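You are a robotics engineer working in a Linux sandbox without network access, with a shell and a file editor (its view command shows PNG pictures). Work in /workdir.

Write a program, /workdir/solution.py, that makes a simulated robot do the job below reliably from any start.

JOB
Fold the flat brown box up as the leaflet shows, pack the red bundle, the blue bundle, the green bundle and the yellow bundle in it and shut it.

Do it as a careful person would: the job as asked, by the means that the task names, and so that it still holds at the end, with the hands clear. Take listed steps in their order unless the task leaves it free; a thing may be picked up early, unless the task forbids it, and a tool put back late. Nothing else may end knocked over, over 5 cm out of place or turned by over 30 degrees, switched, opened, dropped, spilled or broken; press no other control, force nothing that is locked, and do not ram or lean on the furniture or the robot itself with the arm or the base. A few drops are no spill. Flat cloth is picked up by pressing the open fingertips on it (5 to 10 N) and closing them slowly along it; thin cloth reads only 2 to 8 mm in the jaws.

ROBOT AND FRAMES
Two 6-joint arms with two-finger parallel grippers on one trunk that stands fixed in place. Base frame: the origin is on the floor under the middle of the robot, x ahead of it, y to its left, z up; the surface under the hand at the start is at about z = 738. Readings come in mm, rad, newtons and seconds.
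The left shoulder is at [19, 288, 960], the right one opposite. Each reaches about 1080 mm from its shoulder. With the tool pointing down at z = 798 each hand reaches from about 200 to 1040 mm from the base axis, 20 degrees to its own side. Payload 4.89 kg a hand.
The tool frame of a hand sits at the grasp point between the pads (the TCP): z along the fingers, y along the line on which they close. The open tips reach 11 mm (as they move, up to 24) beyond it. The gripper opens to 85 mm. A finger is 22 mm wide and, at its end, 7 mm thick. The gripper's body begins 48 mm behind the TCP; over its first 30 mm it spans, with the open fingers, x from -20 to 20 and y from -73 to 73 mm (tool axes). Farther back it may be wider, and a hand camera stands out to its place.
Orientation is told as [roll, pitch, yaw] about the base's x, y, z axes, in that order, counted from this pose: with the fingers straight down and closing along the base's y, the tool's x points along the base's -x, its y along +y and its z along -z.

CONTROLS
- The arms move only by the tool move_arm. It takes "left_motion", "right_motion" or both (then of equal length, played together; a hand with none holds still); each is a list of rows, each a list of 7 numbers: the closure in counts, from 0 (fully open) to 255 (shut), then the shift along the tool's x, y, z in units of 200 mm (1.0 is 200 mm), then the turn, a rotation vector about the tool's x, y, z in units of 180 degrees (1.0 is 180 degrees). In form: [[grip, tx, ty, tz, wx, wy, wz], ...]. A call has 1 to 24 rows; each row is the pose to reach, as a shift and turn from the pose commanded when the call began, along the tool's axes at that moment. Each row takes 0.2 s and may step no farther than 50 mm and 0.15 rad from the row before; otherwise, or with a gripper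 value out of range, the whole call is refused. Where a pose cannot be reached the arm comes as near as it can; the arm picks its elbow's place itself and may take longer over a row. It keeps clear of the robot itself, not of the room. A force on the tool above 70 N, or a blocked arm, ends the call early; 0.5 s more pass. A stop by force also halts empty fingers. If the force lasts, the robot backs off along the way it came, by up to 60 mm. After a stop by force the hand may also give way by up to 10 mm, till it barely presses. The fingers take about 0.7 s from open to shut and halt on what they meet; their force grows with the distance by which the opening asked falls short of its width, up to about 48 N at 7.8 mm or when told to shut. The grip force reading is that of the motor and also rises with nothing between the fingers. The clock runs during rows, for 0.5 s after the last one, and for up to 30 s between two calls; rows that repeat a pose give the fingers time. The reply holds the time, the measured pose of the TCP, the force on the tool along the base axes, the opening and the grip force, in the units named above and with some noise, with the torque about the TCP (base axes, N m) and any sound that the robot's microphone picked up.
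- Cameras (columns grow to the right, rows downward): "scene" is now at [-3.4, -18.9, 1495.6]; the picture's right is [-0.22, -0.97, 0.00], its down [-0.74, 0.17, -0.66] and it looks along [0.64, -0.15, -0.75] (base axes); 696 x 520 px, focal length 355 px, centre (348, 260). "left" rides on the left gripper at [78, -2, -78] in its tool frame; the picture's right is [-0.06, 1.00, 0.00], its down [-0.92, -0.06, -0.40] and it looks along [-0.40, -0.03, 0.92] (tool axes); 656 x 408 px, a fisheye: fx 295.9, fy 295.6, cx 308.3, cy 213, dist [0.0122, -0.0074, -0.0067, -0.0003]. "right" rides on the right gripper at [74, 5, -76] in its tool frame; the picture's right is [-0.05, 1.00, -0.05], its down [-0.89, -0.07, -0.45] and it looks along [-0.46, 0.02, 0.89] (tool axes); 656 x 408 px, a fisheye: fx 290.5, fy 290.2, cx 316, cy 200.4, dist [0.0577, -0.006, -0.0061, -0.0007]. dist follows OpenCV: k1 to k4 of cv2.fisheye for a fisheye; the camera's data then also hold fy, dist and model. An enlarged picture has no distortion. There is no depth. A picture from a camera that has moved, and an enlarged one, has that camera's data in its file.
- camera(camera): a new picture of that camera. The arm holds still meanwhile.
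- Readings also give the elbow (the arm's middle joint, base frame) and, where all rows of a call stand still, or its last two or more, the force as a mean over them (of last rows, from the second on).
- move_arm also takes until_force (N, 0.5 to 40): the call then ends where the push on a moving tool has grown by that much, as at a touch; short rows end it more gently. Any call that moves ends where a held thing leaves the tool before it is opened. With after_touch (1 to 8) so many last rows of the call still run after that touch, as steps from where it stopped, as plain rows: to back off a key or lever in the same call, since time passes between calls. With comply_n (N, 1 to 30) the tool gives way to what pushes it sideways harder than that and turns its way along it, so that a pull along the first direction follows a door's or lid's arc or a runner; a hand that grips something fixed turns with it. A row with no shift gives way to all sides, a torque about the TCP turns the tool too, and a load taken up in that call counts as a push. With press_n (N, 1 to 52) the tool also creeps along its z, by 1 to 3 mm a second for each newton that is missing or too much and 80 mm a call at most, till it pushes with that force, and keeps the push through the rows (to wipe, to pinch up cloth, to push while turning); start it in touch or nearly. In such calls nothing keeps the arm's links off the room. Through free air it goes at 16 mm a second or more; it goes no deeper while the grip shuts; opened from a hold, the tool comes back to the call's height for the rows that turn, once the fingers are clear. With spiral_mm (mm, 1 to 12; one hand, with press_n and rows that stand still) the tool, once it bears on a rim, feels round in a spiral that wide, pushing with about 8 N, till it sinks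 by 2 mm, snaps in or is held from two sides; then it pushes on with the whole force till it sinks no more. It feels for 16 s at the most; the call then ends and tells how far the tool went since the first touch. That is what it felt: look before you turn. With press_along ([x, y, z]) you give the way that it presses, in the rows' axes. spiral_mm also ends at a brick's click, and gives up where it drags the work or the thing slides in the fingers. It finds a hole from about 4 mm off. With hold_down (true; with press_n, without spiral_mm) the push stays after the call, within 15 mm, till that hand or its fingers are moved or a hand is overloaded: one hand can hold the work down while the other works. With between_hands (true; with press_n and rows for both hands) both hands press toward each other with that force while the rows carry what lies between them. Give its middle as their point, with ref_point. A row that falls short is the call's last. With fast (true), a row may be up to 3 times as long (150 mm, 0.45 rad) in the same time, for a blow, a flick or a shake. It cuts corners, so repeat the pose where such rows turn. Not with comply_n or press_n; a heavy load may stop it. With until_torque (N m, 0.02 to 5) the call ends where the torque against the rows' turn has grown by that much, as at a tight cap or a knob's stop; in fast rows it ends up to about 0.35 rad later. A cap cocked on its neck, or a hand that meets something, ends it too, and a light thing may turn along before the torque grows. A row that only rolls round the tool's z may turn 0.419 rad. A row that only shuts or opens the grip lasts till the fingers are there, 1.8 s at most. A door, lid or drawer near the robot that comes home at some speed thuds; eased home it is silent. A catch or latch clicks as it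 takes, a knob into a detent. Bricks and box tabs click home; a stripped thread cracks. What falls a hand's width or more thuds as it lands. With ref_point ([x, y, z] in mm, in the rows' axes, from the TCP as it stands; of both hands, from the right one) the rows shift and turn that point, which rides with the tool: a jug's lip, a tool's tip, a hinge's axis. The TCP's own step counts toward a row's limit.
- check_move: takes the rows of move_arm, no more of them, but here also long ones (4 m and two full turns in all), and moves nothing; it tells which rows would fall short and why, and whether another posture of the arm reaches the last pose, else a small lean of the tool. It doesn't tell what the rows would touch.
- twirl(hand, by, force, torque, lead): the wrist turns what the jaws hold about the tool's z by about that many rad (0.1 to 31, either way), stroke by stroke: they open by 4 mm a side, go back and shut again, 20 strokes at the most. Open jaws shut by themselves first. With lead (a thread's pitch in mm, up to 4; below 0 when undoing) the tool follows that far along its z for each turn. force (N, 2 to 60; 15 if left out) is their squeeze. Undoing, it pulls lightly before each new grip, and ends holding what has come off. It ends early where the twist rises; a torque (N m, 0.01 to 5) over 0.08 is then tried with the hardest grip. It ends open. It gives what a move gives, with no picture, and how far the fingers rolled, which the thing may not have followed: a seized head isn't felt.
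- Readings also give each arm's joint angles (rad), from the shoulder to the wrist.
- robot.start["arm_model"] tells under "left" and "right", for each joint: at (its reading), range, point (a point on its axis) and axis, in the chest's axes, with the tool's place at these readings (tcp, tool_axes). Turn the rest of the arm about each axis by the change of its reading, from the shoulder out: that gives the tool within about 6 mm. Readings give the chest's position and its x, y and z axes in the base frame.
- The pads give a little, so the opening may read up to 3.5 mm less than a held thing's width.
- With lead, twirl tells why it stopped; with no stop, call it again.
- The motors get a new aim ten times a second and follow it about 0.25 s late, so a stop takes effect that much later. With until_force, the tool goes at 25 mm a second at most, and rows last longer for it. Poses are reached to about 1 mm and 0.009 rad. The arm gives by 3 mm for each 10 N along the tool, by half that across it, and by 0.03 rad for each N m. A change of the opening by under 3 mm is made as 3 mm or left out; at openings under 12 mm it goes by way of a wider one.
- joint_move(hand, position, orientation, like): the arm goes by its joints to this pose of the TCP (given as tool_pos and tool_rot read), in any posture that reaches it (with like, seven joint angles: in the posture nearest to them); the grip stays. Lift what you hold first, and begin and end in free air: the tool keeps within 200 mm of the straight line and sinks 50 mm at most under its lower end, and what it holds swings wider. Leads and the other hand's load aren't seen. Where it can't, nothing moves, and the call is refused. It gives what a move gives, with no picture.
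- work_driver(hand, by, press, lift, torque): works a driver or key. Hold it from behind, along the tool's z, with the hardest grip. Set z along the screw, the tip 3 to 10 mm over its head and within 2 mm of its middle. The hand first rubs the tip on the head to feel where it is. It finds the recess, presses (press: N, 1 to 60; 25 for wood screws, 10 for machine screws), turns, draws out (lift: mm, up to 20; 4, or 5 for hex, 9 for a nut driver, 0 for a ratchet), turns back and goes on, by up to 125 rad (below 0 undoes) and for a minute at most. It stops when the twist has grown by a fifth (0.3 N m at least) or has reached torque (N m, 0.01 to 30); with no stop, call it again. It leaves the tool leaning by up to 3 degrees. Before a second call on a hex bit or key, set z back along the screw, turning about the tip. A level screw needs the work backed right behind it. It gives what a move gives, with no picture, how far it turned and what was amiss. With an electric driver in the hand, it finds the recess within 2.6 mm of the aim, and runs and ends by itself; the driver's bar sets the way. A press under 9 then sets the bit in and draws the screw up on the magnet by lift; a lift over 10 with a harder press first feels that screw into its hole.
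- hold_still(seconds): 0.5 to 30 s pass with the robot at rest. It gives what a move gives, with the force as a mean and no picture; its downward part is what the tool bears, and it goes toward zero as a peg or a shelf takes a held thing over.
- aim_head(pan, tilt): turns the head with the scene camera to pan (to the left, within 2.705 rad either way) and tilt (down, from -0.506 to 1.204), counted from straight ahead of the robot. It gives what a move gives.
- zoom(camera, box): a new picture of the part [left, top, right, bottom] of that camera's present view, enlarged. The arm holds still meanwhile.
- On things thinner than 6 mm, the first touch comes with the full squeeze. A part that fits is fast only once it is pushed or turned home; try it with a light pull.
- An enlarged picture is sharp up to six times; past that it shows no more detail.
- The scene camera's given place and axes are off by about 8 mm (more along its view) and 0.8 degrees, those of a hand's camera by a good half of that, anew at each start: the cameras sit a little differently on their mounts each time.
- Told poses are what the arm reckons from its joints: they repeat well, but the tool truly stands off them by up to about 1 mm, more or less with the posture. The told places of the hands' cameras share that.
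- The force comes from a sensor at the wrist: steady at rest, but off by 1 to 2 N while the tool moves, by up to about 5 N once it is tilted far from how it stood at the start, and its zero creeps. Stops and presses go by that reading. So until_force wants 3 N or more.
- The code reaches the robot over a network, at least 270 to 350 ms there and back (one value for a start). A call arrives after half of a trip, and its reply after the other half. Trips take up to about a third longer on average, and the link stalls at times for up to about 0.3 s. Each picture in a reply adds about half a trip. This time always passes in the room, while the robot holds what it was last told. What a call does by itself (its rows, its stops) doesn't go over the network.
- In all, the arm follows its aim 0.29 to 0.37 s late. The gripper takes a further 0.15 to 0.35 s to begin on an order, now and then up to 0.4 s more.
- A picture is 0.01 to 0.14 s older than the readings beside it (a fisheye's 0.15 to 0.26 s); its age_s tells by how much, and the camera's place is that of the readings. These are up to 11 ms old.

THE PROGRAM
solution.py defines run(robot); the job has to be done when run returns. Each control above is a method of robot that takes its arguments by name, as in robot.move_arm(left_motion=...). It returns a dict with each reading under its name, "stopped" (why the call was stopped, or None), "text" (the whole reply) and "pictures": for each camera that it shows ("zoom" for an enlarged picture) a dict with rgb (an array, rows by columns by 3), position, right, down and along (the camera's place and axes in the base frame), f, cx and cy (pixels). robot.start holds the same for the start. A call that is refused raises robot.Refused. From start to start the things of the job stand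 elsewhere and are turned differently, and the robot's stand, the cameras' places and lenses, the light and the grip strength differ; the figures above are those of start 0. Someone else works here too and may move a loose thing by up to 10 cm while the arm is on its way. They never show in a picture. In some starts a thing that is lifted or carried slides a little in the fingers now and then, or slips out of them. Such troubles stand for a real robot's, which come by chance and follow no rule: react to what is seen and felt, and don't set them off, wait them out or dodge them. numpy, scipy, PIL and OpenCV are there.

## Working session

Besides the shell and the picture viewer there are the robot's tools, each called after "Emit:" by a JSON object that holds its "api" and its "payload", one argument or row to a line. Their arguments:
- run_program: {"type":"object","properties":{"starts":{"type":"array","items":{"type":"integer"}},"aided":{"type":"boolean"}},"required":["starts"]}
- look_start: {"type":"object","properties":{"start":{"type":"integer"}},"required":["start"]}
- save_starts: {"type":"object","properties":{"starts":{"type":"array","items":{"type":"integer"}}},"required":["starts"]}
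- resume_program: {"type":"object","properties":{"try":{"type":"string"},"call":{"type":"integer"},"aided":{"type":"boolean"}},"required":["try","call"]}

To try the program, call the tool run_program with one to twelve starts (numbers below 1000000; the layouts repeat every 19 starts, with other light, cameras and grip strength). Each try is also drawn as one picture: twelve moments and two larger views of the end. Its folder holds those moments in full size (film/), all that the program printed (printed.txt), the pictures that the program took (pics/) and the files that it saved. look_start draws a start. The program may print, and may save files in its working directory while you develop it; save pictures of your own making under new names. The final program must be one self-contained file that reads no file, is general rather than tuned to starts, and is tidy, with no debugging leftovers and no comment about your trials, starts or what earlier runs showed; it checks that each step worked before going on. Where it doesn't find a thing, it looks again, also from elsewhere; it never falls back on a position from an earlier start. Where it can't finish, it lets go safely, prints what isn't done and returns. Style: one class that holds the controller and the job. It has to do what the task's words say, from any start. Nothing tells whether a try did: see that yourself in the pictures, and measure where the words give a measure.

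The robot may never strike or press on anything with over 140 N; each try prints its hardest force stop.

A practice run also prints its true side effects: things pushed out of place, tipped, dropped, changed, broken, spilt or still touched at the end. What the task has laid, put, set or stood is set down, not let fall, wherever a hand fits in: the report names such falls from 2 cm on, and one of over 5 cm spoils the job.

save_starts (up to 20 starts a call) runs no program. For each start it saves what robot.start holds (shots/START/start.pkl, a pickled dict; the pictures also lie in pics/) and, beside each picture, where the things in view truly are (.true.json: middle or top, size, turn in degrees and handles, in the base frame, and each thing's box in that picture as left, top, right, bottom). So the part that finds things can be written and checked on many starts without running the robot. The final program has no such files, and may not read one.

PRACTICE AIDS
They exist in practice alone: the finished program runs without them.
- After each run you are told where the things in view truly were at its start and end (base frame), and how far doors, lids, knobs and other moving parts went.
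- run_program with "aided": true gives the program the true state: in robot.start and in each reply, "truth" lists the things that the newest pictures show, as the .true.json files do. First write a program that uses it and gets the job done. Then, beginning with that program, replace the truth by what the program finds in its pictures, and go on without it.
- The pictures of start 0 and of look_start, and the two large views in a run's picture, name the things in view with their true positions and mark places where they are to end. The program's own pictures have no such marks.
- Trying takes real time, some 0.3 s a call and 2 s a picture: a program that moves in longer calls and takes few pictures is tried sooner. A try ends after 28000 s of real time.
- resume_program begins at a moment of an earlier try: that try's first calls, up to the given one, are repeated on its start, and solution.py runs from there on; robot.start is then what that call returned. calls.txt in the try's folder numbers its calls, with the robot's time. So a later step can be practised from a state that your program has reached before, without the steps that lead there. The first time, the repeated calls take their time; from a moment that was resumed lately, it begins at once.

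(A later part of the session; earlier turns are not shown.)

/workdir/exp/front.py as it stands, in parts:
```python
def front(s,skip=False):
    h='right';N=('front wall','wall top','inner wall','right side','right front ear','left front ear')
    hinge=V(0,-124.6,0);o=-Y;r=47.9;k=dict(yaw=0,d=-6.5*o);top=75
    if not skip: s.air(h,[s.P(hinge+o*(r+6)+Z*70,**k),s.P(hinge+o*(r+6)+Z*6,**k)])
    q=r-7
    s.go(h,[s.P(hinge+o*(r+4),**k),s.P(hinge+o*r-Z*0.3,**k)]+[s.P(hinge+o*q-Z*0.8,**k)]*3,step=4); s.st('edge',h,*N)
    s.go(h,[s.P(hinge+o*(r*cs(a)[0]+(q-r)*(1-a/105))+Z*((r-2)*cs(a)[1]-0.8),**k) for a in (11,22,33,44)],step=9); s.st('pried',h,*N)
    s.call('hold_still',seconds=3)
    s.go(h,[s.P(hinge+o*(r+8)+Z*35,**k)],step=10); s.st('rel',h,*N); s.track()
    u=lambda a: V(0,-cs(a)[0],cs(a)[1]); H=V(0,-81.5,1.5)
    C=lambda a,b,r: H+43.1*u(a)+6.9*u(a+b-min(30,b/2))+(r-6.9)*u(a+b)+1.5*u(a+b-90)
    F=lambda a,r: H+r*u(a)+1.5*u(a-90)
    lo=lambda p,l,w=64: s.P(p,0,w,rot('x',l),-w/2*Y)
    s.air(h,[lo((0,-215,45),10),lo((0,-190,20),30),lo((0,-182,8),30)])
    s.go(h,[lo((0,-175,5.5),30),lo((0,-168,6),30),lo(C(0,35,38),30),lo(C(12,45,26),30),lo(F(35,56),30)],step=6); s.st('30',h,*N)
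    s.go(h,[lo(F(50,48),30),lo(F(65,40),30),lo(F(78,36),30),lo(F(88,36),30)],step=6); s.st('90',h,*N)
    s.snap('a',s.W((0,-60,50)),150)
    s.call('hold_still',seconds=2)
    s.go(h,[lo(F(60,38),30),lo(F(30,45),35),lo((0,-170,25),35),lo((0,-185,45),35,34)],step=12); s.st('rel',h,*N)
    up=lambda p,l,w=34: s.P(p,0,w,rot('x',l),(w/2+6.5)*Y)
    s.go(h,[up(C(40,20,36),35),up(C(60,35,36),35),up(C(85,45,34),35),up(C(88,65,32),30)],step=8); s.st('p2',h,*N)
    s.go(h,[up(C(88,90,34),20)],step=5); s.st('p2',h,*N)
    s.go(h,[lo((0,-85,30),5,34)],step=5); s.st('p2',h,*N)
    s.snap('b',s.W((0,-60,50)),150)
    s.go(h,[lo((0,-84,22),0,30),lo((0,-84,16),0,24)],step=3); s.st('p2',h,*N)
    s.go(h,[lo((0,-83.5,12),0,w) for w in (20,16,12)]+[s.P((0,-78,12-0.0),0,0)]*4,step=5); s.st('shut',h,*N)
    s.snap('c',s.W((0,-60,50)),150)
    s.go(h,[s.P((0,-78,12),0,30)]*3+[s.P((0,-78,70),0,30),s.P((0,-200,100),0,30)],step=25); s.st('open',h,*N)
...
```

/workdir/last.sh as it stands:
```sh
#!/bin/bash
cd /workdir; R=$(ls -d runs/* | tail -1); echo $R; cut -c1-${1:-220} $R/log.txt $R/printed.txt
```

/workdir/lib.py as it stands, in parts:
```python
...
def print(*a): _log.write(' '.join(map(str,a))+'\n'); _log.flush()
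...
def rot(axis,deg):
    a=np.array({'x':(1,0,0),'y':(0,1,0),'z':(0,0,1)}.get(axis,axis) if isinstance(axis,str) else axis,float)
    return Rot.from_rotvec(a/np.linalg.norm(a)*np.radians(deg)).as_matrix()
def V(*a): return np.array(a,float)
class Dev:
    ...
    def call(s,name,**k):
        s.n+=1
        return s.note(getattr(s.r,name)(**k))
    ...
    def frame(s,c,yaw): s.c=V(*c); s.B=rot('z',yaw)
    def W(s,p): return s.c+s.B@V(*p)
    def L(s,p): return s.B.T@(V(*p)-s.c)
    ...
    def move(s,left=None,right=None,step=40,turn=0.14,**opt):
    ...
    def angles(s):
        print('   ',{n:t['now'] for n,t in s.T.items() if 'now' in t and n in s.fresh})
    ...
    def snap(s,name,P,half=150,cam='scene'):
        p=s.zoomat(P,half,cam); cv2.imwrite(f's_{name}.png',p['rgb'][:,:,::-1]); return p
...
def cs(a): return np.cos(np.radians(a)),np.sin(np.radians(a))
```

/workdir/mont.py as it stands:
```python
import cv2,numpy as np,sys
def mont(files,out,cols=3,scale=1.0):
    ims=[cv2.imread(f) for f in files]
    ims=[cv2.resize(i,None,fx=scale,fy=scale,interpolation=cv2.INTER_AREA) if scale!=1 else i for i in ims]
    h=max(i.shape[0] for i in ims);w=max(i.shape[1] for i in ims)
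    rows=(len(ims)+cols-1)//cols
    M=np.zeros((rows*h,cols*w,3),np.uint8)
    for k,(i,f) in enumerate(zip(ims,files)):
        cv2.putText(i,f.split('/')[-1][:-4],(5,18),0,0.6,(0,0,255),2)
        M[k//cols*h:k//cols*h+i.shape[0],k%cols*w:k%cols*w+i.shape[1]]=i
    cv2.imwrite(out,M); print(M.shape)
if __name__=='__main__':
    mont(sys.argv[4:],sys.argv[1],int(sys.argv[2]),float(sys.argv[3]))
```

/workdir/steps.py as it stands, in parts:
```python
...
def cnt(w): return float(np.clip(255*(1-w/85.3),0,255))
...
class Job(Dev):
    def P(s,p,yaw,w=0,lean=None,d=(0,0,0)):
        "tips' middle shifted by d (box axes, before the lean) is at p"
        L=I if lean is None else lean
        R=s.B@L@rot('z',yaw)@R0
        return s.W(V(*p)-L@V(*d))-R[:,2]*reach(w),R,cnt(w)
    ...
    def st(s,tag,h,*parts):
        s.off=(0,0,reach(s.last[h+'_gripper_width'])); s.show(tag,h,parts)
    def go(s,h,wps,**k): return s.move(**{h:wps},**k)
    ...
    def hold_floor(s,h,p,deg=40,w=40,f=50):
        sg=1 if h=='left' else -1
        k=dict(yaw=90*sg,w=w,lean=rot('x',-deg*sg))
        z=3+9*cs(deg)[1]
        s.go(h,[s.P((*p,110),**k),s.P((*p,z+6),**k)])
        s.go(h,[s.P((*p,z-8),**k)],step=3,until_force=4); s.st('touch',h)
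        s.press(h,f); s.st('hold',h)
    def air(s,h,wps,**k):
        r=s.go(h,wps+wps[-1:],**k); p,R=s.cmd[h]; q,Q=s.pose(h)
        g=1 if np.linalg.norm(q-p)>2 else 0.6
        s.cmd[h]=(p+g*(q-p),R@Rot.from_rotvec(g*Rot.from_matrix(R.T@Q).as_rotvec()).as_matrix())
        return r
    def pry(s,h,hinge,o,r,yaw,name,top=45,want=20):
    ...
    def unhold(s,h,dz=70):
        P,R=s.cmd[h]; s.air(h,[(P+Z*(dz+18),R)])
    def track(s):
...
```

```bash
cd /workdir && ./last.sh 170 | grep -v 'short\|ear90'; R=$(ls -d runs/* | tail -1); python3 mont.py tmp/m.png 2 0.7 $R/s_[cd].png
```

```text
runs/026_start0
[1] edge t=147.8 r [   0.1 -176.5    0.4] F[ -1.2 -16.8   6.5] w0.0 fw=-0.0 wt=-0.0 iw=-0.0 rs=88.9 rfe=81.4 lfe=81.7 box[-0.3  0.5  2. ] 8.0 t0
[2] pried t=149.6 r [   0.2 -165.2   32.4] F[ -0.6 -11.9   3.5] w0.0 fw=2.1 wt=24.6 iw=16.0 rs=88.9 rfe=81.4 lfe=81.7 box[-0.3  0.5  2. ] 8.0 t0
[4] rel t=155.0 r [   0.1 -186.7   34.8] F[ 0.8 -0.1 -0.1] w0.0 fw=0.3 wt=10.4 iw=3.6 rs=88.9 rfe=81.4 lfe=81.7 box[-0.3  0.5  2. ] 8.0 t0
   track [483.4 111.2 738. ] 8.06 5
[6] 30 t=161.2 r [  -0.3 -102.2   48.4] F[ 0.1 -6.  -1.2] w64.4 fw=26.3 wt=22.8 iw=10.6 rs=88.6 rfe=81.4 lfe=82.1 box[ 0.6 -0.3  2. ] 8.0 t0
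[7] 90 t=164.1 r [  0.1 -57.6  53.6] F[-1.  -4.5  0.3] w64.4 fw=84.6 wt=12.0 iw=4.9 rs=84.7 rfe=88.8 lfe=88.9 box[ 0.6 -0.3  2. ] 8.0 t0
[11] rel t=171.7 r [   0.2 -170.9   54. ] F[-0.5 -0.  -1.5] w33.8 fw=35.8 wt=9.6 iw=3.3 rs=84.7 rfe=81.4 lfe=81.7 box[ 0.6 -0.3  2. ] 8.0 t0
[12] p2 t=175.7 r [ -0.5 -78.5  51.7] F[-0.8 -2.4 -0.5] w33.8 fw=74.9 wt=11.5 iw=4.4 rs=83.6 rfe=87.0 lfe=87.4 box[ 0.6 -0.3  2. ] 8.0 t0
[13] p2 t=177.2 r [  0.3 -73.5  43.1] F[ 0.6 -3.8 -0.2] w34.6 fw=78.9 wt=11.5 iw=4.4 rs=83.6 rfe=87.7 lfe=88.0 box[ 0.6 -0.3  2. ] 8.0 t0
[14] p2 t=178.8 r [  0.  -68.9  32.6] F[ 0.7 -3.5  1.4] w34.6 fw=84.4 wt=11.5 iw=4.4 rs=83.6 rfe=88.6 lfe=88.8 box[ 0.6 -0.3  2. ] 8.0 t0
[16] p2 t=181.7 r [  0.1 -72.2  18.8] F[ 0.4 -1.8  4.8] w24.1 fw=88.1 wt=12.3 iw=4.8 rs=83.6 rfe=89.3 lfe=89.3 box[ 0.6 -0.3  2. ] 8.0 t0
[17] shut t=184.3 r [  0.3 -81.5  19.9] F[ -6.6 -11.6  15.9] w2.9 fw=90.5 wt=1.7 iw=-0.1 rs=83.6 rfe=90.1 lfe=90.0 box[ 0.6 -0.3  2. ] 8.0 t0
[19] open t=189.4 r [   0.1 -200.3   99.7] F[-0.3  0.1 -0.6] w29.9 fw=50.7 wt=11.1 iw=4.8 rs=83.6 rfe=81.9 lfe=83.2 box[ 0.6 -0.3  2. ] 8.0 t0
    {'inner wall': 4.8, 'wall top': 11.1, 'back wall': 0.0, 'right back ear': 81.6, 'left back ear': 81.5, 'front wall': 50.7, 'right side': 83.6, 'left side': 85.2, 'lef
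(364, 974, 3)
```

View /workdir/tmp/m.png

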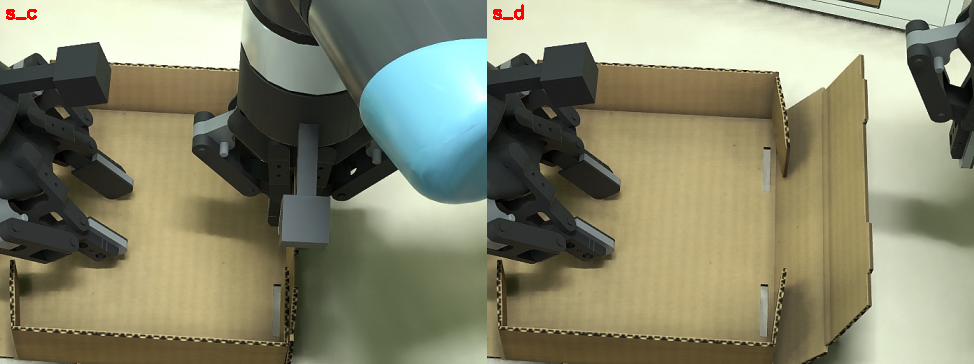

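```bash
cd /workdir && python3 - <<'E'
s=open('exp/front.py').read()
a=s.index("    s.go(h,[lo(F(60,38),30),lo(F(30,45),35)")
b=s.index("    up=lambda")
i=s.index("    u=lambda");j=s.index("    s.air(h,[lo((0,-215")
s=s[:a]+"    roll(s)\ndef roll(s):\n    h='right';N=('front wall','wall top','inner wall','right side','right front ear','left front ear')\n"+s[i:j]+"    s.go(h,[lo(F(60,38),30),lo(F(30,45),35),lo((0,-170,28),35),lo((0,-232,45),35),lo((0,-215,30),35,34),lo((0,-205,27),35,34)],step=15); s.st('rel',h,*N)\n"+s[b:]
open('exp/front.py','w').write(s)
E
cat > exp/e12.py <<'E'
def run(robot):
    s=Job(robot); s.frame([483.4,111.2,738],8.06)
    roll(s)
E
cat lib.py steps.py exp/front.py exp/e12.py > solution.py
```

```text
(no output)
```

Emit:
{"api": "resume_program", "payload": {
  "try": "026_start0",
  "call": 61,
  "aided": true
}}

```text
start 0: the program ran to its end; ended at 193 s after 11 calls; force stops 0; side effects: flat box is still touched; picture: runs/027_start0/film.png
truly, at the start (base frame, mm): flat brown box middle [481.0, 111.0, 740.0], turned 9.0 degrees; red bundle middle [639.0, -168.0, 751.0], turned -31.0 degrees; flat brown box inside top [481.0, 112.0, 741.0], turned 9.0 degrees; blue bundle middle [487.0, -483.0, 751.0], turned 57.0 degrees; green bundle middle [707.0, -208.0, 751.0], turned 173.0 degrees; yellow bundle middle [696.0, -357.0, 751.0], turned 179.0 degrees; flat brown box right side middle [598.0, 129.0, 740.0], turned to 0.0 degrees (shut 90.0, open 0.0); leaflet middle [783.0, 136.0, 871.0], turned -97.0 degrees; flat brown box right front ear middle [613.0, 25.0, 740.0], turned to -0.0 degrees (shut 90.0, open 0.0); flat brown box right back ear middle [582.0, 230.0, 740.0], turned to 0.0 degrees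 (shut 90.0, open 0.0); flat brown box front wall middle [497.0, 9.0, 740.0], turned to -0.0 degrees (shut 90.0, open 0.0); flat brown box back wall middle [465.0, 213.0, 740.0], turned to -0.0 degrees (shut 90.0, open 0.0); flat brown box wall top middle [500.0, -16.0, 740.0], turned to -0.0 degrees (shut 90.0, open 0.0); flat brown box inner wall middle [504.0, -40.0, 740.0], turned to 0.0 degrees (shut 90.0, open 0.0); flat brown box right lid wing middle [557.0, 329.0, 740.0], turned to 0.0 degrees (shut 90.0, open 0.0); flat brown box left side middle [364.0, 93.0, 740.0], turned to 0.0 degrees (shut 90.0, open 0.0)
truly, at the end (base frame, mm): flat brown box middle [484.0, 111.0, 740.0], turned 8.0 degrees; red bundle middle [639.0, -168.0, 751.0], turned -31.0 degrees; flat brown box inside top [484.0, 113.0, 741.0], turned 8.0 degrees; blue bundle middle [487.0, -483.0, 751.0], turned 57.0 degrees; green bundle middle [707.0, -208.0, 751.0], turned 173.0 degrees; yellow bundle middle [696.0, -357.0, 751.0], turned 179.0 degrees; flat brown box back wall middle [470.0, 214.0, 740.0], turned to 0.0 degrees (shut 90.0, open 0.0); flat brown box right back ear middle [545.0, 202.0, 762.0], turned to 81.6 degrees (shut 90.0, open 0.0); flat brown box left back ear middle [401.0, 182.0, 761.0], turned to 81.5 degrees (shut 90.0, open 0.0); flat brown box right side middle [580.0, 125.0, 761.0], turned to 88.7 degrees (shut 90.0, open 0.0); flat brown box left side middle [389.0, 98.0, 761.0], turned to 90.6 degrees (shut 90.0, open 0.0); flat brown box wall top middle [499.0, 5.0, 777.0], turned to 55.3 degrees (shut 90.0, open 0.0); flat brown box inner wall middle [496.0, 24.0, 792.0], turned to 38.3 degrees (shut 90.0, open 0.0); flat brown box front wall middle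 [497.0, 17.0, 757.0], turned to 52.1 degrees (shut 90.0, open 0.0); flat brown box left front ear middle [426.0, 23.0, 761.0], turned to 87.7 degrees (shut 90.0, open 0.0); flat brown box right front ear middle [564.0, 42.0, 762.0], turned to 86.2 degrees (shut 90.0, open 0.0)
truly, parts that move: flat brown box right side turns from 90 (shut) to 0 (open) degrees: 0 at the start, 0 to 90.6 on the way, 88.7 at the end; flat brown box right front ear turns from 90 (shut) to 0 (open) degrees: -0 at the start, -0 to 97.6 on the way, 86.2 at the end; flat brown box right back ear turns from 90 (shut) to 0 (open) degrees: 0 at the start, 0 to 81.6 on the way, 81.6 at the end; flat brown box front wall turns from 90 (shut) to 0 (open) degrees: -0 at the start, -0 to 91 on the way, 52.1 at the end; flat brown box back wall turns from 90 (shut) to 0 (open) degrees: -0 at the start, -0 to -0 on the way, 0 at the end; flat brown box wall top turns from 90 (shut) to 0 (open) degrees: -0 at the start, -0 to 98.1 on the way, 55.3 at the end; flat brown box inner wall turns from 90 (shut) to 0 (open) degrees: 0 at the start, 0 to 65.8 on the way, 38.3 at the end; flat brown box right lid wing turns from 90 (shut) to 0 (open) degrees: 0 at the start, 0 to 0 on the way, 0 at the end
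```

```bash
cd /workdir && ./last.sh 170 | grep -v 'short\|ear90'; R=$(ls -d runs/* | tail -1); python3 mont.py tmp/m.png 2 0.7 $R/s_[cd].png
```

```text
runs/027_start0
[1] rel t=172.3 r [   0.8 -190.2   35.4] F[-0.7 -0.8 -0.6] w33.8 fw=42.2 wt=11.1 iw=4.2 rs=84.7 rfe=81.4 lfe=82.4 box[ 0.6 -0.3  2. ] 8.0 t0
[2] p2 t=176.6 r [  0.5 -78.3  53.3] F[-0.1 -4.1  4.3] w33.8 fw=90.8 wt=37.0 iw=14.7 rs=83.6 rfe=93.2 lfe=94.2 box[ 0.6 -0.3  2. ] 8.0 t0
[3] p2 t=178.3 r [  0.2 -71.5  45.2] F[ 0.5 -1.6  4.9] w34.6 fw=91.0 wt=64.8 iw=14.7 rs=84.8 rfe=97.6 lfe=97.5 box[ 0.6 -0.3  2. ] 8.0 t0
[4] p2 t=179.9 r [  0.4 -66.5  34.9] F[ 0.6 -1.4  5.8] w35.3 fw=90.7 wt=94.3 iw=14.1 rs=90.0 rfe=94.0 lfe=94.0 box[ 0.6 -0.3  2. ] 8.0 t0
   >> 7 stopped in row 7 (right hand): the held thing left the tool; the commanded pose is now the | 
[7] p2 t=183.7 r [  0.8 -71.4  20.6] F[ 0.1 -0.8 -0.4] w23.0 fw=90.6 wt=98.1 iw=50.1 rs=90.6 rfe=92.3 lfe=92.3 box[ 0.6 -0.3  2. ] 8.0 t0
[8] shut t=186.3 r [  1.1 -74.4  18.7] F[-4.1  6.1 14.8] w18.7 fw=88.5 wt=93.8 iw=65.5 rs=90.6 rfe=89.5 lfe=89.5 box[ 0.6 -0.3  2. ] 8.0 t0
[10] open t=191.9 r [   0.7 -200.5   99.7] F[ 0.3  0.3 -0.1] w30.2 fw=52.1 wt=55.3 iw=38.3 rs=88.7 rfe=86.2 lfe=87.7 box[ 0.6 -0.3  2. ] 8.0 t0
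    {'inner wall': 38.3, 'wall top': 55.3, 'front wall': 52.1, 'back wall': 0.0, 'left front ear': 87.7, 'right back ear': 81.6, 'right front ear': 86.2, 'left back ear':
(364, 974, 3)
```

View /workdir/tmp/m.png

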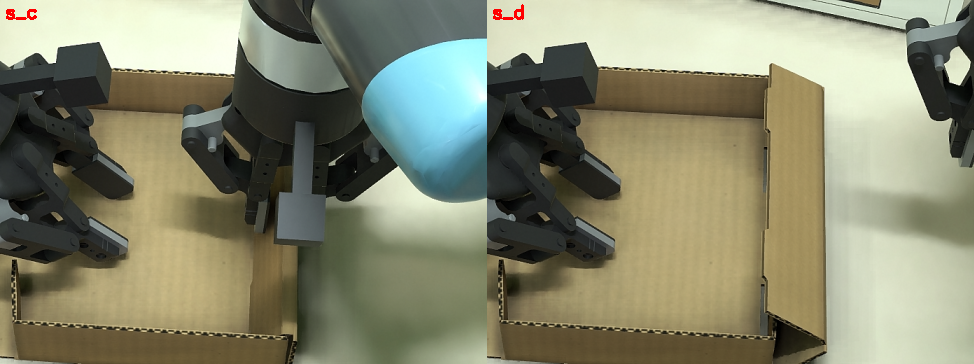

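```bash
cd /workdir && cat > exp/e12.py <<'E'
def run(robot):
    s=Job(robot); s.frame([483.4,111.2,738],8.06)
    h='right';N=('front wall','wall top','inner wall','right side','right front ear','left front ear')
    lo=lambda p,l,w=64: s.P(p,0,w,rot('x',l),-w/2*Y)
    s.cmd[h]=lo((0,-85,30),5,34)[:2]
    s.go(h,[lo((0,-84,22),0,30),lo((0,-84,16),0,26)],step=3); s.st('p2',h,*N)
    s.go(h,[lo((0,-83.5,14),0,22)]*3,step=3); s.st('p2',h,*N)
    s.go(h,[lo((0,-83.5,16),0,16)]*3,step=3); s.st('p2',h,*N)
    s.go(h,[s.P((0,-78,17),0,0)]*4,step=5); s.st('shut',h,*N); print(s.last['right_grasp_force'])
    s.go(h,[s.P((0,-78,8),0,0)]*2,step=3); s.st('down',h,*N)
    s.go(h,[s.P((0,-78,14),0,16)]*3); s.st('open',h,*N)
    s.go(h,[s.P((0,-78,14),0,30)]*3+[s.P((0,-78,70),0,30),s.P((0,-200,100),0,30)],step=25); s.st('open',h,*N)
    s.snap('d',s.W((0,-60,50)),150)
    s.angles()
E
cat lib.py steps.py exp/front.py exp/e12.py > solution.py
```

```text
(no output)
```

Emit:
{"api": "resume_program", "payload": {
  "try": "027_start0",
  "call": 67,
  "aided": true
}}

```text
start 0: the program ran to its end; ended at 199 s after 9 calls; force stops 0; side effects: flat box is still touched; picture: runs/028_start0/film.png
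truly, at the start (base frame, mm): flat brown box middle [481.0, 111.0, 740.0], turned 9.0 degrees; red bundle middle [639.0, -168.0, 751.0], turned -31.0 degrees; flat brown box inside top [481.0, 112.0, 741.0], turned 9.0 degrees; blue bundle middle [487.0, -483.0, 751.0], turned 57.0 degrees; green bundle middle [707.0, -208.0, 751.0], turned 173.0 degrees; yellow bundle middle [696.0, -357.0, 751.0], turned 179.0 degrees; flat brown box right side middle [598.0, 129.0, 740.0], turned to 0.0 degrees (shut 90.0, open 0.0); leaflet middle [783.0, 136.0, 871.0], turned -97.0 degrees; flat brown box right front ear middle [613.0, 25.0, 740.0], turned to -0.0 degrees (shut 90.0, open 0.0); flat brown box right back ear middle [582.0, 230.0, 740.0], turned to 0.0 degrees (shut 90.0, open 0.0); flat brown box front wall middle [497.0, 9.0, 740.0], turned to -0.0 degrees (shut 90.0, open 0.0); flat brown box back wall middle [465.0, 213.0, 740.0], turned to -0.0 degrees (shut 90.0, open 0.0); flat brown box wall top middle [500.0, -16.0, 740.0], turned to -0.0 degrees (shut 90.0, open 0.0); flat brown box inner wall middle [504.0, -40.0, 740.0], turned to 0.0 degrees (shut 90.0, open 0.0); flat brown box right lid wing middle [557.0, 329.0, 740.0], turned to 0.0 degrees (shut 90.0, open 0.0); flat brown box left side middle [364.0, 93.0, 740.0], turned to 0.0 degrees (shut 90.0, open 0.0)
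truly, at the end (base frame, mm): flat brown box middle [484.0, 111.0, 740.0], turned 8.0 degrees; red bundle middle [639.0, -168.0, 751.0], turned -31.0 degrees; flat brown box inside top [484.0, 113.0, 741.0], turned 8.0 degrees; blue bundle middle [487.0, -483.0, 751.0], turned 57.0 degrees; green bundle middle [707.0, -208.0, 751.0], turned 173.0 degrees; yellow bundle middle [696.0, -357.0, 751.0], turned 179.0 degrees; flat brown box back wall middle [470.0, 214.0, 740.0], turned to 0.0 degrees (shut 90.0, open 0.0); flat brown box right back ear middle [544.0, 202.0, 761.0], turned to 81.6 degrees (shut 90.0, open 0.0); flat brown box left back ear middle [401.0, 182.0, 761.0], turned to 81.5 degrees (shut 90.0, open 0.0); flat brown box right side middle [580.0, 124.0, 761.0], turned to 90.4 degrees (shut 90.0, open 0.0); flat brown box left side middle [389.0, 98.0, 761.0], turned to 90.6 degrees (shut 90.0, open 0.0); flat brown box inner wall middle [494.0, 37.0, 763.0], turned to 100.7 degrees (shut 90.0, open 0.0); flat brown box wall top middle [495.0, 33.0, 784.0], turned to 78.1 degrees (shut 90.0, open 0.0); flat brown box front wall middle [495.0, 30.0, 761.0], turned to 89.5 degrees (shut 90.0, open 0.0); flat brown box right front ear middle [563.0, 43.0, 761.0], turned to 89.6 degrees (shut 90.0, open 0.0); flat brown box left front ear middle [426.0, 24.0, 761.0], turned to 89.6 degrees (shut 90.0, open 0.0)
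truly, parts that move: flat brown box right side turns from 90 (shut) to 0 (open) degrees: 0 at the start, 0 to 90.6 on the way, 90.4 at the end; flat brown box right front ear turns from 90 (shut) to 0 (open) degrees: -0 at the start, -0 to 97.6 on the way, 89.6 at the end; flat brown box right back ear turns from 90 (shut) to 0 (open) degrees: 0 at the start, 0 to 81.6 on the way, 81.6 at the end; flat brown box front wall turns from 90 (shut) to 0 (open) degrees: -0 at the start, -0 to 91 on the way, 89.5 at the end; flat brown box back wall turns from 90 (shut) to 0 (open) degrees: -0 at the start, -0 to -0 on the way, 0 at the end; flat brown box wall top turns from 90 (shut) to 0 (open) degrees: -0 at the start, -0 to 97.5 on the way, 78.1 at the end; flat brown box inner wall turns from 90 (shut) to 0 (open) degrees: 0 at the start, 0 to 109.1 on the way, 100.7 at the end; flat brown box right lid wing turns from 90 (shut) to 0 (open) degrees: 0 at the start, 0 to 0 on the way, 0 at the end
```

```bash
cd /workdir && ./last.sh 200 | grep -v 'short\|ear90'; R=$(ls -d runs/* | tail -1); cp $R/s_d.png tmp/m.png
```

```text
runs/028_start0
   >> 1 stopped in row 7 (right hand): the held thing left the tool; the commanded pose is now the | 
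[1] p2 t=184.2 r [  0.3 -71.   19.3] F[-0.5  3.5  0.1] w26.6 fw=88.1 wt=96.9 iw=48.7 rs=90.6 rfe=89.5 lfe=89.5 box[ 0.6 -0.3  2. ] 8.0 t0
   >> 2 stopped in row 4 (right hand): the held thing left the tool; the commanded pose is now the | 
[2] p2 t=186.2 r [  1.  -72.6  16.9] F[-1.4 -0.5 -0.3] w22.7 fw=88.5 wt=97.5 iw=56.5 rs=90.6 rfe=89.5 lfe=89.5 box[ 0.6 -0.3  2. ] 8.0 t0
[3] p2 t=188.4 r [  0.7 -73.8  17. ] F[ 0.   5.2 -0.6] w19.4 fw=88.5 wt=92.5 iw=67.2 rs=90.6 rfe=89.5 lfe=89.5 box[ 0.6 -0.3  2. ] 8.0 t0
[4] shut t=190.2 r [  0.8 -78.6  18.2] F[ 0.5 -0.3  2.9] w9.4 fw=90.0 wt=71.1 iw=109.1 rs=90.5 rfe=89.6 lfe=89.6 box[ 0.6 -0.3  2. ] 8.0 t0
46.3
[5] down t=192.0 r [  0.9 -78.6  18.1] F[-5.8 -2.6 22.8] w9.4 fw=90.2 wt=71.4 iw=108.8 rs=90.5 rfe=89.7 lfe=89.7 box[ 0.6 -0.3  2. ] 8.0 t0
[6] open t=193.6 r [  0.2 -78.7  13.2] F[ 0.  -0.7 -0.5] w15.8 fw=89.5 wt=76.7 iw=102.1 rs=90.4 rfe=89.6 lfe=89.6 box[ 0.6 -0.3  2. ] 8.0 t0
[7] open t=197.4 r [  -0.6 -200.2   99.9] F[-0.2  0.4 -0.2] w29.9 fw=89.5 wt=78.0 iw=100.8 rs=90.4 rfe=89.6 lfe=89.6 box[ 0.6 -0.3  2. ] 8.0 t0
    {'wall top': 78.1, 'inner wall': 100.7, 'front wall': 89.5, 'back wall': 0.0, 'left front ear': 89.6, 'right front ear': 89.6, 'right back ear': 81.6, 'left back ear': 81.5, 'right side': 90.4, 'l
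```

View /workdir/tmp/m.png

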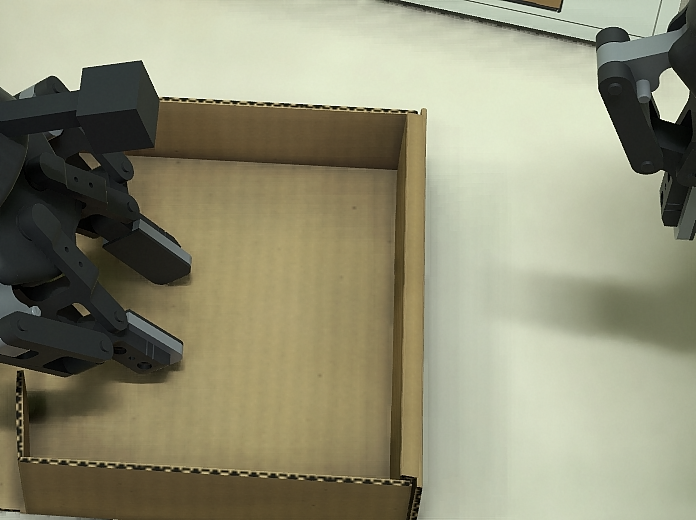

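```bash
cd /workdir
cat >> steps.py <<'E'
    def fold(s,h,hinge,o,r,yaw,name,top,lean=4):
        s.pry(h,hinge,o,r,yaw,name,want=17); s.track(); hinge=V(*hinge,1.5)
        w=r+13;k=dict(yaw=yaw,w=w,d=o*w/2,lean=rot(np.cross(Z,o),lean)); c=r-8
        pt=lambda a,r,dz=0: s.P(hinge+o*(r*cs(a)[0]+1.5*cs(a)[1])+Z*(r*cs(a)[1]-1.5*cs(a)[0]+dz),**k)
        s.go(h,[pt(0,r+7,40)]*3+[pt(0,r+7,2+lean/9)],step=20)
        s.go(h,[pt(a,r-1,-r/5) for a in (17,30,45,60,75)]+[pt(a,c) for a in range(90,top,15)]+[pt(top,c)]*2,step=8); s.st('over',h,name)
        s.call('hold_still',seconds=6); s.st('over',h,name)
        s.go(h,[pt(a,c) for a in range(top-20,90,-20)]+[pt(75,r-3,-6),pt(65,r,-8),pt(65,r,35)],step=14); s.st('rel',h,name)
E
cat > exp/e13.py <<'E'
def run(robot):
    s=Job(robot); s.frame([483.4,111.2,738],8.06)
    h='right';N=('front wall','wall top','inner wall')
    s.air(h,[s.P((0,-78,70),0,0),s.P((0,-78,52),0,0)])
    s.go(h,[s.P((0,-78,38),0,0)]*2,step=3); s.st('top',h,*N)
    s.go(h,[s.P((0,-78,70),0,0)]); s.st('top',h,*N)
    s.unhold('left')
    s.move(left=[s.P((0,200,130),90,0),s.P((60,260,130),0,0),s.P((120,260,100),-90,0)],right=[s.P((0,-100,130),-90,40),s.P((0,0,130),-90,40,rot('x',40))])
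    s.hold_floor('right',(0,168)); s.track()
    s.call('aim_head',pan=0.4,tilt=0.95)
    s.fold('left',(92,220),X,35,-90,'right lid wing',175)
    s.go('left',[s.P((80,250,80),-90),s.P((-100,250,80),-90)])
    s.fold('left',(-92,220),-X,35,-90,'left lid wing',175)
    s.go('left',[s.P((-80,280,80),-90),s.P((0,320,80),0)])
    print(list(s.T))
    s.fold('left',(0,277.4),Y,35,0,[n for n in s.T if 'flap' in n][0],195,15)
    s.snap('a',s.W((0,150,50)),220)
    s.angles()
E
cat lib.py steps.py exp/e13.py > solution.py
```

```text
(no output)
```

Emit:
{"api": "resume_program", "payload": {
  "try": "028_start0",
  "call": 76,
  "aided": true
}}

```text
start 0: the program ran to its end; ended at 307 s after 38 calls; force stops 0; side effects: flat box lid is still touched; picture: runs/029_start0/film.png
truly, at the start (base frame, mm): flat brown box middle [481.0, 111.0, 740.0], turned 9.0 degrees; red bundle middle [639.0, -168.0, 751.0], turned -31.0 degrees; flat brown box inside top [481.0, 112.0, 741.0], turned 9.0 degrees; blue bundle middle [487.0, -483.0, 751.0], turned 57.0 degrees; green bundle middle [707.0, -208.0, 751.0], turned 173.0 degrees; yellow bundle middle [696.0, -357.0, 751.0], turned 179.0 degrees; flat brown box right side middle [598.0, 129.0, 740.0], turned to 0.0 degrees (shut 90.0, open 0.0); leaflet middle [783.0, 136.0, 871.0], turned -97.0 degrees; flat brown box right front ear middle [613.0, 25.0, 740.0], turned to -0.0 degrees (shut 90.0, open 0.0); flat brown box right back ear middle [582.0, 230.0, 740.0], turned to 0.0 degrees (shut 90.0, open 0.0); flat brown box front wall middle [497.0, 9.0, 740.0], turned to -0.0 degrees (shut 90.0, open 0.0); flat brown box back wall middle [465.0, 213.0, 740.0], turned to -0.0 degrees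 (shut 90.0, open 0.0); flat brown box wall top middle [500.0, -16.0, 740.0], turned to -0.0 degrees (shut 90.0, open 0.0); flat brown box inner wall middle [504.0, -40.0, 740.0], turned to 0.0 degrees (shut 90.0, open 0.0); flat brown box right lid wing middle [557.0, 329.0, 740.0], turned to 0.0 degrees (shut 90.0, open 0.0); flat brown box left side middle [364.0, 93.0, 740.0], turned to 0.0 degrees (shut 90.0, open 0.0)
truly, at the end (base frame, mm): flat brown box middle [485.0, 111.0, 740.0], turned 8.0 degrees; red bundle middle [639.0, -168.0, 751.0], turned -31.0 degrees; flat brown box inside top [485.0, 113.0, 741.0], turned 8.0 degrees; green bundle middle [707.0, -208.0, 751.0], turned 173.0 degrees; yellow bundle middle [696.0, -357.0, 751.0], turned 179.0 degrees; flat brown box lid middle [459.0, 311.0, 740.0], turned to 0.1 degrees (shut 90.0, open 0.0); flat brown box back wall middle [471.0, 214.0, 740.0], turned to -0.1 degrees (shut 90.0, open 0.0); flat brown box lid flap middle [449.0, 383.0, 757.0], turned to 102.4 degrees (shut 90.0, open 0.0); flat brown box left back ear middle [403.0, 183.0, 761.0], turned to 81.5 degrees (shut 90.0, open 0.0); flat brown box left lid wing middle [370.0, 302.0, 756.0], turned to 101.6 degrees (shut 90.0, open 0.0); flat brown box right back ear middle [546.0, 202.0, 761.0], turned to 81.6 degrees (shut 90.0, open 0.0); flat brown box right lid wing middle [546.0, 325.0, 756.0], turned to 101.6 degrees (shut 90.0, open 0.0); flat brown box left side middle [390.0, 99.0, 761.0], turned to 90.6 degrees (shut 90.0, open 0.0); flat brown box right side middle [581.0, 124.0, 761.0], turned to 90.4 degrees (shut 90.0, open 0.0); yellow tray middle [569.0, 500.0, 749.0], turned -133.0 degrees; new module middle [452.0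, 561.0, 752.0], turned -87.0 degrees
truly, parts that move: flat brown box right side turns from 90 (shut) to 0 (open) degrees: 0 at the start, 0 to 90.6 on the way, 90.4 at the end; flat brown box right front ear turns from 90 (shut) to 0 (open) degrees: -0 at the start, -0 to -0 on the way, -0 at the end; flat brown box right back ear turns from 90 (shut) to 0 (open) degrees: 0 at the start, 0 to 81.6 on the way, 81.6 at the end; flat brown box front wall turns from 90 (shut) to 0 (open) degrees: -0 at the start, -0 to 90.7 on the way, 89.3 at the end; flat brown box back wall turns from 90 (shut) to 0 (open) degrees: -0 at the start, -0.1 to -0 on the way, -0.1 at the end; flat brown box wall top turns from 90 (shut) to 0 (open) degrees: -0 at the start, -0 to 97.5 on the way, 86.6 at the end; flat brown box inner wall turns from 90 (shut) to 0 (open) degrees: 0 at the start, 0 to 109.1 on the way, 92.4 at the end; flat brown box right lid wing turns from 90 (shut) to 0 (open) degrees: 0 at the start, 0 to 171.2 on the way, 101.6 at the end
```

```bash
cd /workdir && ./last.sh 200 | grep -v 'short\|ear90'; R=$(ls -d runs/* | tail -1); cp $R/s_a.png tmp/m.png
```

```text
runs/029_start0
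   >> 2  | heard: click, click
[2] top t=202.8 r [ -0.  -77.1  46.3] F[-6.2  0.2 18.7] w0.0 fw=89.4 wt=86.6 iw=92.4 box[ 0.6 -0.3  2. ] 8.0 t0
[3] top t=204.0 r [ -0.2 -78.2  69.6] F[ 0.  -0.4 -0.5] w0.0 fw=89.3 wt=86.6 iw=92.4 box[ 0.6 -0.3  2. ] 8.0 t0
[8] touch t=218.7 r [ -0.6 167.7  10.1] F[-0.5 -0.4  0.4] w40.0 box[ 0.6 -0.3  2. ] 8.0 t0
[9] hold t=220.3 r [  0.1 167.9   9.5] F[-3.6 -3.6 33.7] w41.0 box[ 0.6 -0.3  2. ] 8.0 t0
   track [483.7 111.3 738. ] 7.8 6
[12] edge t=227.4 l [131.  219.5   1. ] F[17.7 -1.1 -0.6] w0.0 rlw=1.2 box[ 0.3 -0.3  2. ] 8.0 t0
[13] pried t=229.5 l [120.2 219.6  25.2] F[13.4 -0.8  5.9] w0.0 rlw=47.0 box[ 0.3 -0.3  2. ] 8.0 t0
[14] rel t=231.5 l [141.6 219.5  20.8] F[-0.5 -0.  -0.4] w0.0 rlw=20.1 box[ 0.3 -0.3  2. ] 8.0 t0
   track [484.1 111.5 738. ] 7.97 6
[16] over t=238.2 l [ 41.7 220.    8.6] F[0.2 0.9 4.7] w47.9 rlw=169.3 box[-0.1 -0.5  2. ] 8.0 t0
[17] over t=245.1 l [ 41.4 220.    8.1] F[-0.2  0.6  4.2] w47.9 rlw=171.2 box[-0.1 -0.5  2. ] 8.0 t0
[18] rel t=248.1 l [ 84.5 219.7  68.2] F[-0.3  0.  -0.2] w47.9 rlw=101.6 box[-0.1 -0.5  2. ] 8.0 t0
[21] edge t=255.2 l [-130.5  220.4   -1.3] F[-17.1   1.5   7. ] w0.0 llw=-0.0 box[-0.1 -0.5  2. ] 8.0 t0
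[22] pried t=257.4 l [-121.1  220.9   21.2] F[-17.6   1.9   5.7] w0.0 llw=40.1 box[1.  0.4 2. ] 8.0 t0
[23] rel t=259.3 l [-141.7  220.1   21.4] F[0.5 0.  0.1] w0.0 llw=16.2 box[1.  0.4 2. ] 8.0 t0
   track [484.6 111.6 738. ] 7.57 6
[25] over t=266.2 l [-40.5 219.9   8.4] F[-0.5  0.2  4.6] w47.9 llw=170.6 box[0.4 0.4 2. ] 8.0 t0
[26] over t=273.0 l [-40.5 220.    8.2] F[-0.5  0.4  3.8] w47.5 llw=171.3 box[0.4 0.4 2. ] 8.0 t0
[27] rel t=276.0 l [-84.4 220.1  68.8] F[ 0.2  0.1 -0.9] w47.5 llw=101.6 box[0.4 0.4 2. ] 8.0 t0
['flat brown box', 'red bundle', 'inside', 'green bundle', 'yellow bundle', 'back wall', 'right back ear', 'left back ear', 'right side', 'left side', 'inner wall', 'wall top', 'front wall', 'left fro
[30] edge t=284.3 l [  0.6 316.3   0.2] F[ 0.5 20.7  3.2] w0.0 lf=0.0 box[0.4 0.4 2. ] 8.0 t0
[31] pried t=286.4 l [  0.8 305.8  24.6] F[-1.7 15.2  8.5] w0.0 lf=46.2 box[0.4 0.4 2. ] 8.0 t0
[32] rel t=288.4 l [  0.2 327.1  21.8] F[ 0.1 -0.5  0.3] w0.0 lf=19.6 box[0.4 0.4 2. ] 8.0 t0
   track [484.9 111.6 738. ] 7.43 6
[34] over t=295.4 l [  0.4 232.6   8.2] F[-3.4 12.6 18.4] w50.0 lf=172.0 box[0.1 0.4 2. ] 8.0 t0
[35] over t=302.3 l [  0.5 232.5   8.1] F[-3.  12.8 18.3] w50.0 lf=172.0 box[-0.  -0.6  2. ] 8.0 t0
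[36] rel t=305.4 l [  0.1 269.9  73.1] F[ 0.1 -0.6 -0.6] w47.5 lf=102.4 box[-0.  -0.6  2. ] 8.0 t0
    {'back wall': -0.1, 'right back ear': 81.6, 'left back ear': 81.5, 'right side': 90.4, 'left side': 90.6, 'lid': 0.1, 'right lid wing': 101.6, 'lid flap': 102.4, 'left lid wing': 101.6}
```

View /workdir/tmp/m.png

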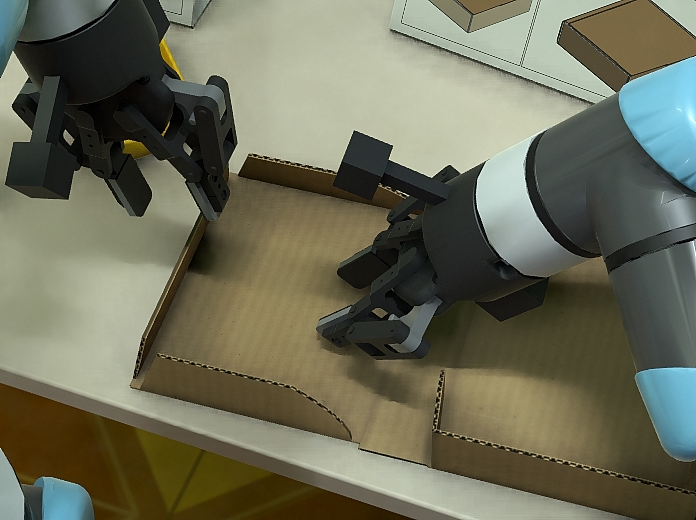

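```bash
cd /workdir
cat > exp/e14.py <<'E'
def run(robot):
    s=Job(robot); s.frame([484.9,111.6,738],7.6)
    N=('back wall','lid','lid flap','right lid wing','right back ear')
    s.call('aim_head',pan=0.1,tilt=0.95)
    s.unhold('right',100)
    s.hold_floor('right',(0,15)); s.track()
    h='left';k=dict(yaw=0,d=-6.5*Y);r=197.4
    pt=lambda a,q,dz=0: s.P((0,81.5+r*cs(a)[0]+q,r*cs(a)[1]+dz),**k)
    s.air(h,[pt(0,8,70),pt(0,8,6)])
    s.go(h,[pt(0,4),pt(0,-4.5,-.5),pt(0,-4.5,-.5)],step=4); s.st('edge',h,*N)
    s.go(h,[pt(a,-4.5,-.5-a/20) for a in (5,10,15,20,25,30)],step=10); s.st('pried',h,*N)
    s.call('hold_still',seconds=2)
    s.go(h,[pt(30,45)],step=15); s.st('rel',h,*N)
    k=dict(yaw=90,w=40,lean=rot('x',-50),d=-9*Y)
    pt=lambda a,r: s.P((0,81.5+r*cs(a)[0]+2*cs(a)[1],1.5+r*cs(a)[1]-2*cs(a)[0]),**k)
    s.air(h,[s.P((0,310,110),90,40),s.P((0,300,80),**k),s.P((0,290,22),**k)])
    s.go(h,[s.P((0,262,22),**k)]+[pt(a,178) for a in range(15,50,8)],step=15); s.st('47',h,*N)
    s.go(h,[pt(a,175) for a in range(55,100,8)],step=20); s.st('95',h,*N)
    s.snap('a',s.W((0,50,100)),220)
    s.call('hold_still',seconds=3)
    s.go(h,[pt(a,175) for a in range(85,40,-10)]+[pt(35,190),pt(33,240),s.P((0,300,260),**k)],step=25); s.st('rel',h,*N)
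    h='right'; s.unhold(h,100); s.track()
    s.call('aim_head',pan=-0.25,tilt=0.9)
    for n,x in zip(('red','blue','green','yellow'),(63,21,-21,-63)):
        t=s.T[n+' bundle']; c=s.L(t['centre']); yaw=t['yaw']-7.6-90; yaw=(yaw+180)%180-180
        s.air(h,[s.P((0,-60,130),-90,60),s.P((*c[:2],130),yaw,60),s.P((*c[:2],6),yaw,60)])
        P,R=s.cmd[h];g=cnt(20); s.go(h,[(P+Z*4,R,g)]*3); s.st('grip',h); print(s.last['right_grasp_force'])
        q=lambda p,yaw: (*s.P(p,yaw,26)[:2],g)
        s.go(h,[q((*c[:2],110),yaw),q((x,0,110),-90),q((x,0,14),-90)])
        s.go(h,[q((x,0,2),-90)],step=2,until_force=3); s.st('set',h)
        P,R=s.cmd[h]; s.go(h,[(P,R,cnt(33))]*3+[(P+Z*100,R)])
        print(n,s.L(s.T[n+' bundle']['centre']),s.T[n+' bundle']['yaw'])
    s.air(h,[s.P((0,-150,130),-90,40,rot('x',45))])
    del s.sc; s.snap('b',s.W((0,50,50)),180)
    s.angles()
E
cat lib.py steps.py exp/e14.py > solution.py
```

```text
(no output)
```

Emit:
{"api": "resume_program", "payload": {
  "try": "029_start0",
  "call": 114,
  "aided": true
}}

```text
start 0: the program crashed; ended at 375 s after 26 calls; force stops 0; side effects: none; picture: runs/030_start0/film.png
truly, at the start (base frame, mm): flat brown box middle [481.0, 111.0, 740.0], turned 9.0 degrees; red bundle middle [639.0, -168.0, 751.0], turned -31.0 degrees; flat brown box inside top [481.0, 112.0, 741.0], turned 9.0 degrees; blue bundle middle [487.0, -483.0, 751.0], turned 57.0 degrees; green bundle middle [707.0, -208.0, 751.0], turned 173.0 degrees; yellow bundle middle [696.0, -357.0, 751.0], turned 179.0 degrees; flat brown box right side middle [598.0, 129.0, 740.0], turned to 0.0 degrees (shut 90.0, open 0.0); leaflet middle [783.0, 136.0, 871.0], turned -97.0 degrees; flat brown box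 right front ear middle [613.0, 25.0, 740.0], turned to -0.0 degrees (shut 90.0, open 0.0); flat brown box right back ear middle [582.0, 230.0, 740.0], turned to 0.0 degrees (shut 90.0, open 0.0); flat brown box front wall middle [497.0, 9.0, 740.0], turned to -0.0 degrees (shut 90.0, open 0.0); flat brown box back wall middle [465.0, 213.0, 740.0], turned to -0.0 degrees (shut 90.0, open 0.0); flat brown box wall top middle [500.0, -16.0, 740.0], turned to -0.0 degrees (shut 90.0, open 0.0); flat brown box inner wall middle [504.0, -40.0, 740.0], turned to 0.0 degrees (shut 90.0, open 0.0); flat brown box right lid wing middle [557.0, 329.0, 740.0], turned to 0.0 degrees (shut 90.0, open 0.0); flat brown box left side middle [364.0, 93.0, 740.0], turned to 0.0 degrees (shut 90.0, open 0.0)
truly, at the end (base frame, mm): flat brown box middle [486.0, 111.0, 740.0], turned 8.0 degrees; red bundle middle [548.0, 120.0, 754.0], turned 8.0 degrees; flat brown box inside top [486.0, 113.0, 741.0], turned 8.0 degrees; blue bundle middle [487.0, -483.0, 751.0], turned 57.0 degrees; green bundle middle [707.0, -208.0, 751.0], turned 173.0 degrees; yellow bundle middle [696.0, -357.0, 751.0], turned 179.0 degrees; flat brown box lid flap middle [450.0, 380.0, 771.0], turned to 102.5 degrees (shut 90.0, open 0.0); flat brown box left lid wing middle [371.0, 300.0, 763.0], turned to 101.6 degrees (shut 90.0, open 0.0); flat brown box right lid wing middle [547.0, 323.0, 763.0], turned to 101.5 degrees (shut 90.0, open 0.0); flat brown box lid middle [460.0, 310.0, 747.0], turned to 5.5 degrees (shut 90.0, open 0.0); new module middle [452.0, 561.0, 752.0], turned -87.0 degrees; yellow tray middle [569.0, 500.0, 749.0], turned -133.0 degrees; flat brown box back wall middle [472.0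, 213.0, 740.0], turned to -0.0 degrees (shut 90.0, open 0.0); flat brown box left back ear middle [404.0, 183.0, 761.0], turned to 81.5 degrees (shut 90.0, open 0.0); flat brown box right back ear middle [547.0, 202.0, 761.0], turned to 81.5 degrees (shut 90.0, open 0.0); flat brown box left side middle [391.0, 98.0, 761.0], turned to 90.6 degrees (shut 90.0, open 0.0)
truly, parts that move: flat brown box right side turns from 90 (shut) to 0 (open) degrees: 0 at the start, 0 to 90.4 on the way, 90.3 at the end; flat brown box right front ear turns from 90 (shut) to 0 (open) degrees: -0 at the start, -0 to -0 on the way, -0 at the end; flat brown box right back ear turns from 90 (shut) to 0 (open) degrees: 0 at the start, 0 to 81.6 on the way, 81.5 at the end; flat brown box front wall turns from 90 (shut) to 0 (open) degrees: -0 at the start, -0 to 89.5 on the way, 89.3 at the end; flat brown box back wall turns from 90 (shut) to 0 (open) degrees: -0 at the start, -0.1 to 14.4 on the way, -0 at the end; flat brown box wall top turns from 90 (shut) to 0 (open) degrees: -0 at the start, -0 to 86.6 on the way, 86.6 at the end; flat brown box inner wall turns from 90 (shut) to 0 (open) degrees: 0 at the start, 0 to 100.7 on the way, 92.4 at the end; flat brown box right lid wing turns from 90 (shut) to 0 (open) degrees: 0 at the start, 0 to 171.2 on the way, 101.5 at the end
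Traceback (most recent call last):
  File "solution.py", line 211, in run
    s.air(h,[s.P((0,-60,130),-90,60),s.P((*c[:2],130),yaw,60),s.P((*c[:2],6),yaw,60)])
    ~~~~~^^^^^^^^^^^^^^^^^^^^^^^^^^^^^^^^^^^^^^^^^^^^^^^^^^^^^^^^^^^^^^^^^^^^^^^^^^^^^
  File "solution.py", line 130, in air
    r=s.go(h,wps+wps[-1:],**k); p,R=s.cmd[h]; q,Q=s.pose(h)
  File "solution.py", line 119, in go
    def go(s,h,wps,**k): return s.move(**{h:wps},**k)
                                ~~~~~~^^^^^^^^^^^^^^^
  File "solution.py", line 66, in move
    assert 'until_force' in opt or 'until_torque' in opt, r['stopped']
           ^^^^^^^^^^^^^^^^^^^^^^^^^^^^^^^^^^^^^^^^^^^^^
AssertionError: stopped in row 19 (right hand): the arm was blocked (forearm on something outside); the commanded pose is now the measured one
```

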